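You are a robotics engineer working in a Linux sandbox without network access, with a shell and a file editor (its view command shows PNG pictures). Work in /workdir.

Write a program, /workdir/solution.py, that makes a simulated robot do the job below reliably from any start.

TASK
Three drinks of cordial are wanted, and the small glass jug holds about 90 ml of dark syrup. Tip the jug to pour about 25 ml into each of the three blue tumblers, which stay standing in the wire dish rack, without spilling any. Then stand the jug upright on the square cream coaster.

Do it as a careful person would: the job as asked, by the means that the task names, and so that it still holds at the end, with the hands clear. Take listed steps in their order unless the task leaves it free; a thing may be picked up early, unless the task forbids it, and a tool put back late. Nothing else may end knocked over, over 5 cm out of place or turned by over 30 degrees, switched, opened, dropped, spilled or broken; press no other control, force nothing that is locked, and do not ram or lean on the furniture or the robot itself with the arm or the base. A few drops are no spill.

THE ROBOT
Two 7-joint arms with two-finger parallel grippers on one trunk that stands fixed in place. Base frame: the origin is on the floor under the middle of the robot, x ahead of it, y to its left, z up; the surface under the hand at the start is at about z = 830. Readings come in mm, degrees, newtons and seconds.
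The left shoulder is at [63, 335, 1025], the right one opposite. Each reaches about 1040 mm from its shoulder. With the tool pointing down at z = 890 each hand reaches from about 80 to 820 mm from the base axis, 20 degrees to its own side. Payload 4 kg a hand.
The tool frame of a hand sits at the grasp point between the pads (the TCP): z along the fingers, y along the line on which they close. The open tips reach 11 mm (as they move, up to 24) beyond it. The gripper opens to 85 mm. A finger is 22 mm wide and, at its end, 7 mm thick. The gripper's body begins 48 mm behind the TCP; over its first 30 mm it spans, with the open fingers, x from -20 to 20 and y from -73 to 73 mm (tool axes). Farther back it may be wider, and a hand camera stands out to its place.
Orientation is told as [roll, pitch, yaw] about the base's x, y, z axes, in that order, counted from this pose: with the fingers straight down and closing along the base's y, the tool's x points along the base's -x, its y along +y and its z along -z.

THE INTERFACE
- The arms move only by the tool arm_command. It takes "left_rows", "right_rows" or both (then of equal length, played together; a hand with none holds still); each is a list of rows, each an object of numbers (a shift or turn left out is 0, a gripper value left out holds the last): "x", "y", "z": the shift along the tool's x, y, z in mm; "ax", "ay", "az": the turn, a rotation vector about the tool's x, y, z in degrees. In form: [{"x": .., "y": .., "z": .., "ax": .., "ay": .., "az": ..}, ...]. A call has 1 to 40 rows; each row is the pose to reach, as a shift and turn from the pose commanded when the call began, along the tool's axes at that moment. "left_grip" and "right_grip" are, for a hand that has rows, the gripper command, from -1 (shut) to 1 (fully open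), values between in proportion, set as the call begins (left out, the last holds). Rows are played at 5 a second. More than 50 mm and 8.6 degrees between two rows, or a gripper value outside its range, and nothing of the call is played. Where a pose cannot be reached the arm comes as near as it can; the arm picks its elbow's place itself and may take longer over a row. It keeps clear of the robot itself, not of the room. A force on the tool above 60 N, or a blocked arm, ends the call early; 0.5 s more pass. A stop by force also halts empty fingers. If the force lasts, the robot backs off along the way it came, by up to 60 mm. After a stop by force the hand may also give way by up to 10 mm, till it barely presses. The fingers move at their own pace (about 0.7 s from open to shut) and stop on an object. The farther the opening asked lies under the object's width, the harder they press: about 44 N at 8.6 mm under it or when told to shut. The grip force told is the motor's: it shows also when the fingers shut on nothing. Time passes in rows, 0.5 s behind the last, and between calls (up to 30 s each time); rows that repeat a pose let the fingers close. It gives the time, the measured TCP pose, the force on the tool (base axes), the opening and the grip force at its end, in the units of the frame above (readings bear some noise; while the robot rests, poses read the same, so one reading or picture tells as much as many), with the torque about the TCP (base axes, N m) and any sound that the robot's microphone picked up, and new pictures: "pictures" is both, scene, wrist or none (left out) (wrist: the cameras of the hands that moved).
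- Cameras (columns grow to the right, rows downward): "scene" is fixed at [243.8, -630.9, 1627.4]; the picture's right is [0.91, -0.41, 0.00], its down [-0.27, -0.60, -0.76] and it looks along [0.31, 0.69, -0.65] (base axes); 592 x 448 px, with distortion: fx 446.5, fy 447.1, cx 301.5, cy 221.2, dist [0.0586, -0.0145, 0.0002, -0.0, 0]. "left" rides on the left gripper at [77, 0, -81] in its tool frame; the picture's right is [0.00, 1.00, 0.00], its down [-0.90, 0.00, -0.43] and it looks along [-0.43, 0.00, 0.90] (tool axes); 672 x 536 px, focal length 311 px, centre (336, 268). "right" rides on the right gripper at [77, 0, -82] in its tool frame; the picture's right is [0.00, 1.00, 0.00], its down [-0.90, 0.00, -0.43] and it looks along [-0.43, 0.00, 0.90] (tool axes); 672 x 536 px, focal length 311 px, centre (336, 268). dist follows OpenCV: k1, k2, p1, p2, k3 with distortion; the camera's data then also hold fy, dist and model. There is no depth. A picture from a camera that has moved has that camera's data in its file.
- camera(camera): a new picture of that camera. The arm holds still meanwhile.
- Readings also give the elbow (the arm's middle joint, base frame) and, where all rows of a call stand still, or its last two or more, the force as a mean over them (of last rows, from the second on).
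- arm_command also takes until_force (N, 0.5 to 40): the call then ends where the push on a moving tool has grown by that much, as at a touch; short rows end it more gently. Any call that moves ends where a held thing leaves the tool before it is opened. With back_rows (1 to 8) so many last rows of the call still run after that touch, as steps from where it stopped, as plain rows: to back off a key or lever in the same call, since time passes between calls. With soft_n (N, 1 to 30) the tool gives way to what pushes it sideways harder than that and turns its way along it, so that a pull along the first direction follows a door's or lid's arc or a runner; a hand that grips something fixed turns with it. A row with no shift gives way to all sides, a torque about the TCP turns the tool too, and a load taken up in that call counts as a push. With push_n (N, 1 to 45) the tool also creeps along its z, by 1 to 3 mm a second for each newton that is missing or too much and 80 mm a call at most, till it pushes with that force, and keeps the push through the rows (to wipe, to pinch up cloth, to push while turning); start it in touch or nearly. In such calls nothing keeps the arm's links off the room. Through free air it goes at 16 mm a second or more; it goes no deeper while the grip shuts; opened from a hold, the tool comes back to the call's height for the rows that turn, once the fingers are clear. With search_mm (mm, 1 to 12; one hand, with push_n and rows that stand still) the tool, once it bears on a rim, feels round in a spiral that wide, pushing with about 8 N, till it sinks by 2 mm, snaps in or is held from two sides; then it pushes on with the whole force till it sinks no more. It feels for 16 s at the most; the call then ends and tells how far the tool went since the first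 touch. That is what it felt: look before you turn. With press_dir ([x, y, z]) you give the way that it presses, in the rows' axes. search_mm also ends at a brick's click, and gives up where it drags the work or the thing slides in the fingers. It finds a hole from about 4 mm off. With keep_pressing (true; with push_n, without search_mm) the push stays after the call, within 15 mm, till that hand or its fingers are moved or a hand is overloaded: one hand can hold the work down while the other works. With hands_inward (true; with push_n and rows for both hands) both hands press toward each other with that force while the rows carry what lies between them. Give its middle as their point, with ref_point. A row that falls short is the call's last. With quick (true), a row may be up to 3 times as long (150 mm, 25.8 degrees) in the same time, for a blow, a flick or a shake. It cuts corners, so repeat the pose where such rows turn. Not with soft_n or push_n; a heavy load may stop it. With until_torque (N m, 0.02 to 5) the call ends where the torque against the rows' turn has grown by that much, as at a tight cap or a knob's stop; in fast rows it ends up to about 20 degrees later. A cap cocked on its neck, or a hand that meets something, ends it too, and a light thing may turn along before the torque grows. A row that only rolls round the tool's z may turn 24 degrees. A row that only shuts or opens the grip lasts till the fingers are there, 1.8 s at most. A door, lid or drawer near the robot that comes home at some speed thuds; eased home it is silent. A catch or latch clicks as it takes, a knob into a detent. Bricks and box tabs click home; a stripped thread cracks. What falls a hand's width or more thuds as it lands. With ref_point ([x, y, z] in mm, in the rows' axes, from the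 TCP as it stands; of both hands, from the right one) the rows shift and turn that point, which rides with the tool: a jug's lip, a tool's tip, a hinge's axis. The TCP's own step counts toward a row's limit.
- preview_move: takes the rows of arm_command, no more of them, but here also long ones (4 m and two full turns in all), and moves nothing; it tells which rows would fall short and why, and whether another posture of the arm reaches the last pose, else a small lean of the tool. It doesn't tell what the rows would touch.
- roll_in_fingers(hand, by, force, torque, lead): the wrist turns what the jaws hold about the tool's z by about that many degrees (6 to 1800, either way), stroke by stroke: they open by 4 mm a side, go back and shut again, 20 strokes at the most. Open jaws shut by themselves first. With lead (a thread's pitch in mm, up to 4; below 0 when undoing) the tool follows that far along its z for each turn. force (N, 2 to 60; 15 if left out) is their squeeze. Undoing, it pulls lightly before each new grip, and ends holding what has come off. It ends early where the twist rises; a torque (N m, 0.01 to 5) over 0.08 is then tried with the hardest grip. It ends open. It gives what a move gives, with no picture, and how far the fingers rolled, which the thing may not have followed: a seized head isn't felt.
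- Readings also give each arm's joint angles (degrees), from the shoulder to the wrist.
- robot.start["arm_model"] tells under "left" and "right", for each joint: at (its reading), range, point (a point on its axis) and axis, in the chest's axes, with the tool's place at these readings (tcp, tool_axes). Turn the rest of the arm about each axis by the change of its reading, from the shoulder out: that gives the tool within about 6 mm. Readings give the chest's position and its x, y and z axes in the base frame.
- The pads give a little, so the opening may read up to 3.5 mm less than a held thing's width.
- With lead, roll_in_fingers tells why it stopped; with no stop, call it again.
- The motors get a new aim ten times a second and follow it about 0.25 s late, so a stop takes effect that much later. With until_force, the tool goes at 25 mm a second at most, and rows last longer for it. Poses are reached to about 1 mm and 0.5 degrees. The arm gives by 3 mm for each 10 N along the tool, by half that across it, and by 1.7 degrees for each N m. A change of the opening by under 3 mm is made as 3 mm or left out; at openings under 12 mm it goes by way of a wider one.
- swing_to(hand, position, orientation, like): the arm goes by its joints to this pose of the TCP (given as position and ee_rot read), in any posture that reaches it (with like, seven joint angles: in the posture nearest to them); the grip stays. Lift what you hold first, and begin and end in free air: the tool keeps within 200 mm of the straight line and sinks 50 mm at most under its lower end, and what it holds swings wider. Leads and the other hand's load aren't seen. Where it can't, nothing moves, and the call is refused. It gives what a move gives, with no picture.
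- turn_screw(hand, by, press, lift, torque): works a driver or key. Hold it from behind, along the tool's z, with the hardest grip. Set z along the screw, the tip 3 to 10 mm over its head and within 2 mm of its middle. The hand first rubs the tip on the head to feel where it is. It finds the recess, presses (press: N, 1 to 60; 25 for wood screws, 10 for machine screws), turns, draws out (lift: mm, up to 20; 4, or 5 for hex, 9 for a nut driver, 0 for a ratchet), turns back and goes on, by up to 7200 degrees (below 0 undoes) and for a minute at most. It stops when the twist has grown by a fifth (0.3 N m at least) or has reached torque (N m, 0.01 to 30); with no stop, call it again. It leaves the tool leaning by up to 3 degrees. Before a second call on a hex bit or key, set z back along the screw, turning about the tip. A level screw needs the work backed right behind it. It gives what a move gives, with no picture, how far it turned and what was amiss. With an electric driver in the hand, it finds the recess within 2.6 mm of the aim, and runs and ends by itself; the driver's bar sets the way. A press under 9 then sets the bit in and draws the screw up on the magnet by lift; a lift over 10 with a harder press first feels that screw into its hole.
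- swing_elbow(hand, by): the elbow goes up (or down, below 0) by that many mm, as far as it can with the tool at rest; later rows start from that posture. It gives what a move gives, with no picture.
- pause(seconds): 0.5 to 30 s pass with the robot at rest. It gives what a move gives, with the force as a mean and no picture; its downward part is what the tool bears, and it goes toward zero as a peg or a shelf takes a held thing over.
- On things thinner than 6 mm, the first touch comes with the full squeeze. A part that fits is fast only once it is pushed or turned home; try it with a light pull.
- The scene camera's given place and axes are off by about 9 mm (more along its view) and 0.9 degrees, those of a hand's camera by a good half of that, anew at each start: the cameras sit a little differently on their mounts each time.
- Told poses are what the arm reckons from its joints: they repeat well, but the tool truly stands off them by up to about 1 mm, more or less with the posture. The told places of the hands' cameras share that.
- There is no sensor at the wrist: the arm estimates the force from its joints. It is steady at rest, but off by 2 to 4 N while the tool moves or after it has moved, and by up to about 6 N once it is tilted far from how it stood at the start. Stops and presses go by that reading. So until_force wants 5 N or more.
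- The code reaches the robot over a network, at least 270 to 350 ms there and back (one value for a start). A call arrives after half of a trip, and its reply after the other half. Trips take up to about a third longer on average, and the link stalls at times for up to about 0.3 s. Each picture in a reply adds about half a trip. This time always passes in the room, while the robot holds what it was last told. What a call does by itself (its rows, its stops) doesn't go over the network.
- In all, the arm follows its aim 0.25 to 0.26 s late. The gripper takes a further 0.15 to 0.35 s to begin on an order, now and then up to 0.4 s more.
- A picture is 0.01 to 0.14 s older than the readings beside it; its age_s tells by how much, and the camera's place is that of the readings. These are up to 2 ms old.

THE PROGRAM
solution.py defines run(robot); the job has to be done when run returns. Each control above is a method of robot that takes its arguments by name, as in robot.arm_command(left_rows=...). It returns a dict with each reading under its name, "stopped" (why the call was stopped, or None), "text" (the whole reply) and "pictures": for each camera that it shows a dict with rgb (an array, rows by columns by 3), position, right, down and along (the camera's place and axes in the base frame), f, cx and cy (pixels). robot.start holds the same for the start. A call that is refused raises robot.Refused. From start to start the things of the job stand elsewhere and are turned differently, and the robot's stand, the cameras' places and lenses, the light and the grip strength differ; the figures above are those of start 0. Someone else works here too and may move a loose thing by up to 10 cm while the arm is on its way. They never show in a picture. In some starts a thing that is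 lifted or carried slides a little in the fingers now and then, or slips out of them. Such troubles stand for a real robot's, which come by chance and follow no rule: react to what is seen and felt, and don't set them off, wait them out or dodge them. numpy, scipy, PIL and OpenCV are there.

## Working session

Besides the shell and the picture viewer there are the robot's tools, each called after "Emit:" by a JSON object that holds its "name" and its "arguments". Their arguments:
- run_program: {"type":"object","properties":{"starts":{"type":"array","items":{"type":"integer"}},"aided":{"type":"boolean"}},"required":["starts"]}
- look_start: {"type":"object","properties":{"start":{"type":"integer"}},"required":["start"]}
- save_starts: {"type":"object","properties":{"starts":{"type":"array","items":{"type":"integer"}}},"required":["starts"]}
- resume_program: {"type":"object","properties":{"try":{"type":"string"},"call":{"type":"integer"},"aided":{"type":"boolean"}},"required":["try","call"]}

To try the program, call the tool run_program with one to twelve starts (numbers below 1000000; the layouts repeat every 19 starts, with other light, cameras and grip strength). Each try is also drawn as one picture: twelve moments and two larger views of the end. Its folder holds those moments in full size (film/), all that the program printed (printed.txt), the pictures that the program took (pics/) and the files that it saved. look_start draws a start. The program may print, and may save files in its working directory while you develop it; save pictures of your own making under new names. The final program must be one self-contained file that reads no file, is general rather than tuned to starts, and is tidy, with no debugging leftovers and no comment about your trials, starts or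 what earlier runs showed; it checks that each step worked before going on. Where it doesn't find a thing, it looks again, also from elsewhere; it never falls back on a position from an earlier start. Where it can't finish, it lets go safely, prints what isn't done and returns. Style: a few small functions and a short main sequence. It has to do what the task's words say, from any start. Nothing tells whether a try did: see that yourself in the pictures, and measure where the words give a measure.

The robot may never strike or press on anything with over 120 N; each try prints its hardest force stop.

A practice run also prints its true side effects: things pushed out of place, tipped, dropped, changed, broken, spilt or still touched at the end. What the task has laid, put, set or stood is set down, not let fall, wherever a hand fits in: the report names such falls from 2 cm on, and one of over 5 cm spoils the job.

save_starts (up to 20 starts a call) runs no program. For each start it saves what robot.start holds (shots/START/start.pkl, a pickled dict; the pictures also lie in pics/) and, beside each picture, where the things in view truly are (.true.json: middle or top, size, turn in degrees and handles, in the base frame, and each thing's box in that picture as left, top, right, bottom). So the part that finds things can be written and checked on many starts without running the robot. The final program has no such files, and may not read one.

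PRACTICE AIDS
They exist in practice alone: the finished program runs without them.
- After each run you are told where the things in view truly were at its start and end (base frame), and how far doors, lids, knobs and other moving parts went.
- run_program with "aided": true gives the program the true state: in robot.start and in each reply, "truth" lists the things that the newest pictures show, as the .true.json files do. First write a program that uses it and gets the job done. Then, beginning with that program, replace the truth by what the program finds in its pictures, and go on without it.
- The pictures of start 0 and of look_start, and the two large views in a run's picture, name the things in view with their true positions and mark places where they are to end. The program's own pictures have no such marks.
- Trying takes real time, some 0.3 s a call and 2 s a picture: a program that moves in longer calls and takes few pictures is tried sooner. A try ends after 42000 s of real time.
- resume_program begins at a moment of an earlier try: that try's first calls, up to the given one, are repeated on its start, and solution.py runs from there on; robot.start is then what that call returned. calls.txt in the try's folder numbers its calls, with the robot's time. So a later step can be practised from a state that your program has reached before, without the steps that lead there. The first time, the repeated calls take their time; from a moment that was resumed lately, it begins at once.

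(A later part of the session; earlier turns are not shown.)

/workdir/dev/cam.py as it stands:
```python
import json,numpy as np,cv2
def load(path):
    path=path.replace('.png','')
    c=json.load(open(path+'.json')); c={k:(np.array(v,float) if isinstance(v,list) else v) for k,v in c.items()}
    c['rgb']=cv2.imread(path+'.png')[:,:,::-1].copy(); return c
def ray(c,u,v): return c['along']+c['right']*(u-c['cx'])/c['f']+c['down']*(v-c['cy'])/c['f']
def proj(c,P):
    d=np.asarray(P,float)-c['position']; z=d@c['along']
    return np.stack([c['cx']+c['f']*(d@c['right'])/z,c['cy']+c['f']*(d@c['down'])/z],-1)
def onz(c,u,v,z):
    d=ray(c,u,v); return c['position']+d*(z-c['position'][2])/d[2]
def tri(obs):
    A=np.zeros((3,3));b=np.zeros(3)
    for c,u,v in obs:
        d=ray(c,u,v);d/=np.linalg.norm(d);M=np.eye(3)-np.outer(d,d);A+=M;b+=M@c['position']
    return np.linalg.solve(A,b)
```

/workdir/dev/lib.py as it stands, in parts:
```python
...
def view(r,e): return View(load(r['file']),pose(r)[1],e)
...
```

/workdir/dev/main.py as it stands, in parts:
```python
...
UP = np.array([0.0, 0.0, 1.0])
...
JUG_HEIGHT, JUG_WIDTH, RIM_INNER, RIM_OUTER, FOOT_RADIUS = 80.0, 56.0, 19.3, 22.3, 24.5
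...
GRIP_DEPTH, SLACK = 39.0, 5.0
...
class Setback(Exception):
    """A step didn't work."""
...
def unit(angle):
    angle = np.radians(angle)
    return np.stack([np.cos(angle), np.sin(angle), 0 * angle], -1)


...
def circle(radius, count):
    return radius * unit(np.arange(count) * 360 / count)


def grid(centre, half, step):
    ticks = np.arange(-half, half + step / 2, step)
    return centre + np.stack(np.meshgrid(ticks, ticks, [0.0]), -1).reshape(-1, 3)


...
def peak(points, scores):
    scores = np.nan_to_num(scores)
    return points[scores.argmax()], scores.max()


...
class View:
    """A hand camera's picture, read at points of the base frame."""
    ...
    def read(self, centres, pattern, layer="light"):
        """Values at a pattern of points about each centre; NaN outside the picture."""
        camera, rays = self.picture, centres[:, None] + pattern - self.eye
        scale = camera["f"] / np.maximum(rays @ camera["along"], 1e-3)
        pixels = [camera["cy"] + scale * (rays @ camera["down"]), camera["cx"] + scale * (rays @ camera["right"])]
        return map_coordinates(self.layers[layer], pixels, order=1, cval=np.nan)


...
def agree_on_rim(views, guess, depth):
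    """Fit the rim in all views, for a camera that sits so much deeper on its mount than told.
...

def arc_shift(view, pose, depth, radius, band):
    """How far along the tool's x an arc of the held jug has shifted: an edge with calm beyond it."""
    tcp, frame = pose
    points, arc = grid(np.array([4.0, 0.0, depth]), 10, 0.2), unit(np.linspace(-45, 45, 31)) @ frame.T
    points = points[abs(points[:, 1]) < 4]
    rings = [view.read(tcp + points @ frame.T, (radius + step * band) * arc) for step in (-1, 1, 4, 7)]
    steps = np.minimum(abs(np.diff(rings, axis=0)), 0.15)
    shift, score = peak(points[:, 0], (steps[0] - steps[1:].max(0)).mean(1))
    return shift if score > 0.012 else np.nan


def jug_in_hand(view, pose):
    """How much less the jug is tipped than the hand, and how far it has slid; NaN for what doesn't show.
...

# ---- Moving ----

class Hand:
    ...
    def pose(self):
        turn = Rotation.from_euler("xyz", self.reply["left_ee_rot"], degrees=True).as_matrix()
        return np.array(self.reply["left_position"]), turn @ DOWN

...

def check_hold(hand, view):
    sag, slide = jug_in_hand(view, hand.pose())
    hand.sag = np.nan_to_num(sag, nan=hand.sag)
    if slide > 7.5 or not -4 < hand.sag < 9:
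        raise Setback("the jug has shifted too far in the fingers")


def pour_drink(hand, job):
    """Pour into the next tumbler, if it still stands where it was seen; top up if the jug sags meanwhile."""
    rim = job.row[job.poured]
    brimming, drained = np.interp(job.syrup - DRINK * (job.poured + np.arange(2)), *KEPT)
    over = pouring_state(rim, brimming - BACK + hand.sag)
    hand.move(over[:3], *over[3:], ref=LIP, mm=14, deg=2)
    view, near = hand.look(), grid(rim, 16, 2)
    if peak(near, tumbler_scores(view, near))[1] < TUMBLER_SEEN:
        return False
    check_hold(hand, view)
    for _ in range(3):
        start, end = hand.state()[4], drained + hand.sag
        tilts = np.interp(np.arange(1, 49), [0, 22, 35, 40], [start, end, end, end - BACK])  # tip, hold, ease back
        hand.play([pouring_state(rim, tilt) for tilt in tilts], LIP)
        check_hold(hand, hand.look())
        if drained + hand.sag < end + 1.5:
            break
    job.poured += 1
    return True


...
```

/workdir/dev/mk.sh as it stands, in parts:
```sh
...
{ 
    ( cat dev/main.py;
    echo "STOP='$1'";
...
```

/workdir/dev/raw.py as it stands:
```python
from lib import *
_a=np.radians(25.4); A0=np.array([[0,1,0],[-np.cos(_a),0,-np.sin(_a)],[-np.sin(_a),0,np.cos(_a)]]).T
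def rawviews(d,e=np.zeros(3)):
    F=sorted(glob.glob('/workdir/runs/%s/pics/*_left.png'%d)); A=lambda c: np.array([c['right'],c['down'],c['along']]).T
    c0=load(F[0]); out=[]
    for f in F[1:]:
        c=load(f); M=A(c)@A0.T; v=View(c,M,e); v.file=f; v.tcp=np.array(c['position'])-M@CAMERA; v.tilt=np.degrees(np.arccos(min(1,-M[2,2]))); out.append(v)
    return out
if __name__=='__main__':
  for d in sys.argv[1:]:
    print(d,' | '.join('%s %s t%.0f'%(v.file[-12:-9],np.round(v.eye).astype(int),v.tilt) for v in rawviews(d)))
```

```bash
cd /workdir/dev; cat > t35.py <<'E'
from raw import *; from multiprocessing import Pool
def one(d):
    V=rawviews(d); k=4 if d!='034_start106' else 9; g=V[k].tcp*[1,1,0]+910*UP
    m,rim,e=max((agree_on_rim(V[k-4:k],g,h) for h in np.arange(-21,22,1.5)),key=lambda f:f[0])
    return [dict(run=d,file=v.file,e=e,p=v.tcp,M=v.frame,tilt=v.tilt) for v in rawviews(d,e) if v.tilt>39.5]
if __name__=='__main__':
    D=[d[14:] for d in sorted(glob.glob('/workdir/runs/03[459]_*')) if d[14:] not in('035_start107','035_start113')]
    with Pool(2) as pool: H=sum(pool.map(one,D),[])
    pickle.dump(H,open('held2.pkl','wb')); print(len(H))
E
python3 t35.py; cat > t36.py <<'E'
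from raw import *
H=pickle.load(open('held2.pkl','rb'))+[s for s in pickle.load(open('held.pkl','rb')) if s['tilt']>39.5]
def fix(f): return f if f.startswith('/') else ('' if glob.glob(f) else '../')+f
def profile(view,pose,depth,radius,band):
    tcp, frame = pose
    points, arc = grid(np.array([4.0, 0.0, depth]), 10, 0.2), unit(np.linspace(-45, 45, 31)) @ frame.T
    points = points[abs(points[:, 1]) < 4]
    rings = [view.read(tcp + points @ frame.T, (radius + step * band) * arc) for step in (-1, 1, 4, 7)]
    steps = np.minimum(abs(np.diff(rings, axis=0)), 0.15)
    sc=np.nan_to_num((steps[0] - steps[1:].max(0)).mean(1)); x,s=peak(points[:,0],sc); xr,r=peak(points[:,0],sc*(abs(points[:,0]-x)>1.5)); return x,s,xr,r
if __name__=='__main__':
  o=[]
  for s in H:
    v=View(load(fix(s['file'])),s['M'],s['e']); P=(s['p'],s['M'])
    o.append((s['run'][4:]+'/'+s['file'][-12:-9],s['tilt'],profile(v,P,41,FOOT_RADIUS,.45),profile(v,P,-39,RIM_INNER,-.27),jug_in_hand(v,P),s.get('sag',np.nan)))
  print(len(o))
  for k,n in((2,'foot'),(3,'lip')):
    print(n)
    for x in sorted(o,key=lambda x:x[k][1]-x[k][3])[:9]: print('  ',x[0],'t%.0f'%x[1],'%.1f %.3f rival %.1f %.3f'%x[k],'other %.1f'%x[5-k][0],'sag %.1f slide %.1f'%x[4],x[5])
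  print([(x[0],round(x[4][0],1)) for x in o if not abs(x[4][0])<1.3])
E
python3 t36.py
```

```text
73
136
foot
   start101/039 t43 -1.8 -0.001 rival -3.2 -0.000 other 6.4 sag nan slide nan nan
   start101/050 t65 1.4 0.001 rival -0.0 -0.000 other 1.6 sag nan slide nan nan
   start101/053 t66 7.8 0.003 rival -5.0 0.001 other 1.8 sag nan slide nan nan
   start101/057 t78 7.8 0.003 rival 6.4 -0.000 other 11.4 sag nan slide nan nan
   start101/046 t55 6.8 0.004 rival 9.0 0.000 other 1.8 sag nan slide nan nan
   start101/043 t55 6.6 0.011 rival 8.2 0.003 other 12.2 sag nan slide nan nan
   start0/026 t40 0.2 0.066 rival 9.8 0.018 other 2.0 sag -0.8 slide 0.8 -0.09989563062194406
   start15/023 t55 0.8 0.060 rival -6.0 0.010 other -0.0 sag 0.5 slide 0.5 0.20006065173379284
   start106/051 t55 -1.6 0.079 rival -0.0 0.029 other -3.0 sag 0.4 slide -2.0 nan
lip
   start105/039 t65 -2.0 0.002 rival -3.6 0.001 other 0.6 sag nan slide 4.9 nan
   start105/032 t55 0.2 0.014 rival 6.8 0.012 other 0.8 sag 0.4 slide 0.6 nan
   start105/046 t78 10.0 0.005 rival -4.8 0.003 other 1.2 sag nan slide 5.3 nan
   start105/028 t42 0.8 0.012 rival 9.4 0.008 other 0.2 sag -0.2 slide 0.4 nan
   start105/042 t65 -4.8 0.005 rival -6.0 -0.000 other 0.6 sag nan slide 4.9 nan
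   start113/073 t55 3.4 0.041 rival 10.2 0.035 other 2.6 sag 0.1 slide 2.9 nan
   start101/043 t55 12.2 0.035 rival 6.2 0.028 other 6.6 sag nan slide nan nan
   start2/027 t79 0.6 0.017 rival 3.2 0.010 other 2.6 sag 1.4 slide 2.0 0.10001680486719522
   start101/057 t78 11.4 0.024 rival 9.8 0.016 other 7.8 sag nan slide nan nan
[('start101/039', np.float64(nan)), ('start101/043', np.float64(nan)), ('start101/046', np.float64(nan)), ('start101/050', np.float64(nan)), ('start101/053', np.float64(nan)), ('start101/057', np.float64(nan)), ('start105/039', np.float64(nan)), ('start105/042', np.float64(nan)), ('start105/046', np.float64(nan)), ('start2/023', np.float64(1.5)), ('start2/024', np.float64(1.6)), ('start2/026', np.float64(1.6)), ('start2/027', np.float64(1.4)), ('start32/041', np.float64(4.0))]
```

```bash
cd /workdir/dev; python3 raw.py 034_start101 | cut -c1-420; cat > t37.py <<'E'
from t36 import *
ims=[]
for run,n in (('034_start105','032'),('034_start105','039'),('034_start105','046'),('039_start113','035'),('039_start113','073'),('035_start108','046')):
    s=[s for s in H if s['run']==run and n in s['file'][-12:]][0]; c=load(s['file']); im=(255*(c['rgb'][:,:,::-1]/255.)**.6).astype(np.uint8); K=2
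    im=cv2.resize(im,None,fx=K,fy=K,interpolation=cv2.INTER_CUBIC); p=dict(c,position=np.array(c['position'])+s['M']@s['e'])
    for dep,r in((41,FOOT_RADIUS),(-39,RIM_INNER)):
        uv=proj(p,s['p']+(r*unit(np.linspace(-45,45,7))+dep*UP)@s['M'].T)
        for u in uv: cv2.circle(im,tuple(((u+.5)*K).astype(int)),1,(0,255,0),-1)
    ims.append(im[230*K:536*K,(336-70)*K:(336+70)*K]); print(s['e'],c['f'])
cv2.imwrite('/tmp/m.png',np.hstack(ims))
E
python3 t37.py
```

```text
034_start101 006 [ 343  104 1181] t0 | 009 [ 509    2 1117] t38 | 011 [ 350  -93 1182] t0 | 014 [ 533  249 1181] t0 | 016 [ 367  -50 1048] t0 | 019 [ 394  -50 1052] t1 | 021 [ 398  -24 1050] t0 | 024 [ 446    6 1050] t0 | 027 [ 302  -45 1022] t0 | 036 [ 676    4 1117] t38 | 039 [ 731   26 1058] t43 | 043 [ 734   24 1030] t55 | 046 [ 735  -48 1028] t55 | 050 [ 740  -47 1015] t65 | 053 [ 740 -127 1014] t66 | 057 [ 748 
[  4.    9.8 -13.5] 311.2
[  4.    9.8 -13.5] 311.2
[  4.    9.8 -13.5] 311.2
[-0.4  0.3  1.5] 311.2
[-0.4  0.3  1.5] 311.2
[-0.7 -6.7 -1.5] 311.2
```

View /tmp/m.png

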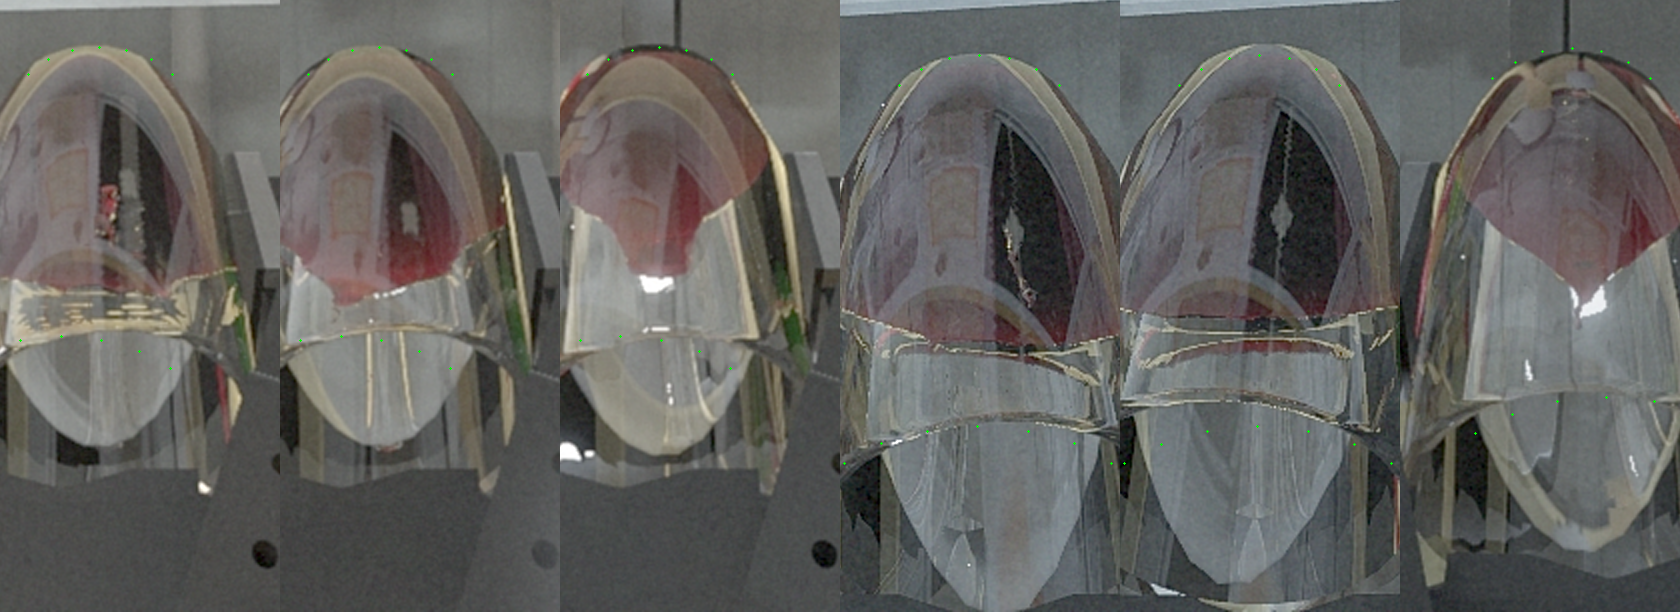

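```bash
cd /workdir/dev; sed -i "s/k=4 if d!='034_start106' else 9/k={'034_start106':9,'034_start101':8}.get(d,4)/" t35.py; python3 t35.py; cat > t38.py <<'E'
from t36 import *
def arc2(view,pose,depth,radius,band,most,W):
    tcp, frame = pose
    points, arc = grid(np.array([2.0, 0.0, depth]), 10, 0.2), unit(np.linspace(-45, 45, 31)) @ frame.T
    points = points[abs(points[:, 1]) < W]
    rings = [view.read(tcp + points @ frame.T, (radius + step * band) * arc) for step in (-1, 1, 4, 7)]
    steps = np.minimum(abs(np.diff(rings, axis=0)), 0.15)
    sc=np.nan_to_num((steps[0] - steps[1:].max(0)).mean(1))*(points[:,0]<most); p,s=peak(points,sc); xr,r=peak(points[:,0],sc*(abs(points[:,0]-p[0])>1.5)); return p[0],p[1],s,xr,r
o=[]
for s in H:
    v=View(load(fix(s['file'])),s['M'],s['e']); P=(s['p'],s['M'])
    f=arc2(v,P,41,FOOT_RADIUS,.45,99,99); l=arc2(v,P,-39,RIM_INNER,-.27,1.4*f[0]+3,99)
    o.append((s['run'][4:]+'/'+s['file'][-12:-9],s['tilt'],f,l,.63*f[0]-.46*l[0],s.get('sag',np.nan)))
for k,n in((2,'foot'),(3,'lip')):
    print(n,'y range',min(x[k][1] for x in o),max(x[k][1] for x in o))
    for x in sorted(o,key=lambda x:x[k][2]-x[k][4])[:6]: print('  ',x[0],'t%.0f'%x[1],'%.1f %.1f %.3f rival %.1f %.3f'%x[k],'other %.1f'%x[5-k][0],'sag %.1f'%x[4],'%.1f'%x[5])
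print([(x[0],float(round(x[4],1))) for x in o if not abs(x[4])<1.3]); e=np.array([x[4]-x[5] for x in o]); print(np.nanmean(e),np.nanstd(e),np.nanmax(abs(e)))
print('lip-1.4foot max',max(x[3][0]-1.4*x[2][0] for x in o),'foot max',sorted(round(float(x[2][0]),1) for x in o)[-6:])
E
python3 t38.py
```

```text
73
foot y range -1.8000000000000291 2.5999999999999552
   start15/023 t55 0.8 -0.2 0.060 rival -5.2 0.015 other -0.0 sag 0.5 0.2
   start0/026 t40 0.2 1.0 0.066 rival 9.4 0.019 other 2.0 sag -0.8 -0.1
   start15/021 t55 0.8 -0.0 0.070 rival -5.6 0.021 other -0.0 sag 0.5 0.1
   start106/051 t55 -1.6 0.2 0.079 rival -0.0 0.029 other -3.0 sag 0.4 nan
   start6/026 t79 4.6 1.4 0.096 rival -2.0 0.045 other 6.4 sag -0.0 0.0
   start111/038 t66 -0.2 0.2 0.096 rival -6.2 0.044 other -0.4 sag 0.1 nan
lip y range -3.800000000000022 6.79999999999994
   start2/027 t79 0.6 2.6 0.017 rival 3.2 0.010 other 2.6 sag 1.4 0.1
   start23/027 t42 -1.6 -1.2 0.041 rival -3.2 0.030 other -1.4 sag -0.1 -0.5
   start113/079 t66 3.6 -3.4 0.018 rival 1.4 0.001 other 2.6 sag -0.0 nan
   start102/041 t66 -0.6 -0.0 0.021 rival -6.4 0.003 other -0.2 sag 0.1 nan
   start113/083 t79 5.6 -3.0 0.024 rival 8.2 0.005 other 4.2 sag 0.1 nan
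   start105/046 t78 -0.2 6.4 0.028 rival -3.2 0.006 other 1.2 sag 0.8 nan
[('start2/023', 1.5), ('start2/024', 1.6), ('start2/026', 1.6), ('start2/027', 1.4), ('start32/041', 4.0)]
0.1394227836451464 0.5585351976159405 1.261983195132795
lip-1.4foot max 1.7200000000000053 foot max [3.6, 3.8, 3.8, 4.2, 4.6, 7.4]
```

```bash
cd /workdir; python3 - <<'E'
p='dev/main.py'; s=open(p).read()
def rep(a,b):
    global s
    assert s.count(a)==1,a
    s=s.replace(a,b)
i=s.index("def arc_shift("); j=s.index("# ---- Moving ----")
s=s[:i]+'''def arc_shift(view, pose, depth, radius, band, most=np.inf):
    """How far along the tool's x an arc of the held jug has shifted: an edge with calm beyond it, else NaN."""
    tcp, frame = pose
    points, arc = grid(np.array([2.0, 0.0, depth]), 10, 0.2), unit(np.linspace(-45, 45, 31)) @ frame.T
    rings = [view.read(tcp + points @ frame.T, (radius + step * band) * arc) for step in (-1, 1, 4, 7)]
    steps = np.minimum(abs(np.diff(rings, axis=0)), 0.15)
    shift, score = peak(points[:, 0], (steps[0] - steps[1:].max(0)).mean(1) * (points[:, 0] < most))
    return shift if score > 0.012 else np.nan


'''+s[j:]
i=s.index("def check_hold("); j=s.index("def pour_drink(")
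s=s[:i]+'''def check_hold(hand, view):
    """Note how much less the jug is tipped than the hand: that shifts foot and lip apart, a slide both alike."""
    foot = arc_shift(view, hand.pose(), JUG_HEIGHT - GRIP_DEPTH, FOOT_RADIUS, 0.45)
    lip = arc_shift(view, hand.pose(), -GRIP_DEPTH, RIM_INNER, -0.27, most=1.4 * foot + 3)
    hand.sag = np.nan_to_num(0.63 * foot - 0.46 * lip, nan=hand.sag)
    if foot > (3 if np.isnan(lip) else 9):
        raise Setback("the jug has shifted too far in the fingers")


'''+s[j:]
open(p,'w').write(s)
E
cd dev; cat > t39.py <<'E'
from lib import *
for slide,P,pic,op in pickle.load(open('../runs/038_start110/slides.pkl','rb')):
    v=View(pic,P[1],np.array([2.,0,0])); f=arc_shift(v,P,41,FOOT_RADIUS,.45); l=arc_shift(v,P,-39,RIM_INNER,-.27,1.4*f+3); print(slide,op,'%.1f %.1f sag %.1f'%(f,l,.63*f-.46*l),end=' | ')
E
python3 t39.py; python3 - <<'E'
import sys; sys.path.insert(0,'.')
from raw import *
H=pickle.load(open('held2.pkl','rb')); e=[s['e'] for s in H if s['run']=='035_start110'][0]; print('\n',e)
for slide,P,pic,op in pickle.load(open('../runs/038_start110/slides.pkl','rb')):
    v=View(pic,P[1],e); f=arc_shift(v,P,41,FOOT_RADIUS,.45); l=arc_shift(v,P,-39,RIM_INNER,-.27,1.4*f+3); print(slide,op,'%.1f %.1f sag %.1f'%(f,l,.63*f-.46*l),end=' | ')
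E
```

```text
0 55.8 -0.6 -1.4 sag 0.3 | 3 56.1 -1.0 nan sag nan | 6 56.1 1.4 nan sag nan | 10 54.7 2.4 -5.0 sag 3.8 | 15 54.1 3.2 0.2 sag 1.9 | 20 52.7 5.8 2.6 sag 2.5 | 25 51.7 6.8 -0.0 sag 4.3 | 30 50.7 7.6 1.2 sag 4.2 | 35 49.6 9.4 6.8 sag 2.8 | 40 48.3 9.0 6.8 sag 2.5 | 45 47.3 11.4 nan sag nan | 
 [ 5.7  4.8 -4.5]
0 55.8 1.0 1.8 sag -0.2 | 3 56.1 0.6 2.4 sag -0.7 | 6 56.1 3.2 2.0 sag 1.1 | 10 54.7 4.2 -6.4 sag 5.6 | 15 54.1 4.8 -4.2 sag 5.0 | 20 52.7 7.6 2.0 sag 3.9 | 25 51.7 8.8 -3.8 sag 7.3 | 30 50.7 9.4 -0.0 sag 5.9 | 35 49.6 11.6 5.0 sag 5.0 | 40 48.3 11.2 nan sag nan | 45 47.3 -7.8 nan sag nan | 
```

```bash
cd /workdir/dev; cat > t40.py <<'E'
from t36 import *
def arc2(view,pose,depth,radius,band):
    tcp, frame = pose
    points, arc = grid(np.array([2.0, 0.0, depth]), 10, 0.2), unit(np.linspace(-45, 45, 31)) @ frame.T
    rings = [view.read(tcp + points @ frame.T, (radius + step * band) * arc) for step in (-1, 1, 4, 7)]
    steps = np.minimum(abs(np.diff(rings, axis=0)), 0.15)
    sc=np.nan_to_num((steps[0] - steps[1:].max(0)).mean(1)); p,s=peak(points,sc); return p[0],p[1],s
e=[s['e'] for s in H if s['run']=='035_start110'][0]
for slide,P,pic,op in pickle.load(open('../runs/038_start110/slides.pkl','rb')):
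    v=View(pic,P[1],e); print(slide,'foot %.1f %.1f %.3f'%arc2(v,P,41,FOOT_RADIUS,.45),'lip %.1f %.1f %.3f'%arc2(v,P,-39,RIM_INNER,-.27))
o=[]
for s in H:
    v=View(load(fix(s['file'])),s['M'],s['e']); P=(s['p'],s['M']); o.append(arc2(v,P,41,FOOT_RADIUS,.45)+arc2(v,P,-39,RIM_INNER,-.27))
o=np.array(o); print(np.sort(o[:,5])[:14].round(3).tolist(), np.sort(o[:,3]-1.4*o[:,0])[[0,1,2,3,4,5,6,-3,-2,-1]])
E
python3 t40.py
```

```text
0 foot 1.0 1.2 0.054 lip 1.8 0.4 0.031
3 foot 0.6 1.2 0.064 lip 2.4 1.4 0.033
6 foot 3.2 1.0 0.053 lip 8.6 2.0 0.036
10 foot 4.2 1.4 0.059 lip 12.0 3.0 0.025
15 foot 4.8 1.4 0.060 lip -4.2 -6.0 0.016
20 foot 7.6 0.8 0.050 lip 2.0 -8.2 0.014
25 foot 8.8 -0.0 0.049 lip -3.8 -6.8 0.021
30 foot 9.4 0.2 0.042 lip -0.0 -9.6 0.018
35 foot 11.6 -0.0 0.042 lip 5.0 -2.8 0.016
40 foot 11.2 1.8 0.037 lip 4.2 -0.8 0.010
45 foot -7.8 1.2 0.031 lip 6.4 -1.6 0.014
[0.017, 0.018, 0.021, 0.024, 0.024, 0.025, 0.028, 0.029, 0.03, 0.03, 0.031, 0.031, 0.031, 0.032] [-9.  -3.7 -3.6 -3.3 -3.  -2.4 -2.3  1.6  1.6  1.7]
```

```bash
cd /workdir; python3 - <<'E'
p='dev/main.py'; s=open(p).read()
def rep(a,b):
    global s
    assert s.count(a)==1,a
    s=s.replace(a,b)
rep("radius, band, most=np.inf):","radius, band):")
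rep(".mean(1) * (points[:, 0] < most))",".mean(1))")
rep("score > 0.012 else","score > 0.023 else")
rep('''    lip = arc_shift(view, hand.pose(), -GRIP_DEPTH, RIM_INNER, -0.27, most=1.4 * foot + 3)
    hand.sag = np.nan_to_num(0.63 * foot - 0.46 * lip, nan=hand.sag)
    if foot > (3 if np.isnan(lip) else 9):
        raise Setback("the jug has shifted too far in the fingers")
''','''    lip = arc_shift(view, hand.pose(), -GRIP_DEPTH, RIM_INNER, -0.27)
    sag = 0.63 * foot - 0.46 * lip
    credible = sag > -1.5
    if foot > (9 if credible else 3):
        raise Setback("the jug has shifted too far in the fingers")
    if credible:
        hand.sag = sag
''')
open(p,'w').write(s)
E
cp dev/main.py solution.py; python3 -B -c "import solution"
```

```text
(no output)
```

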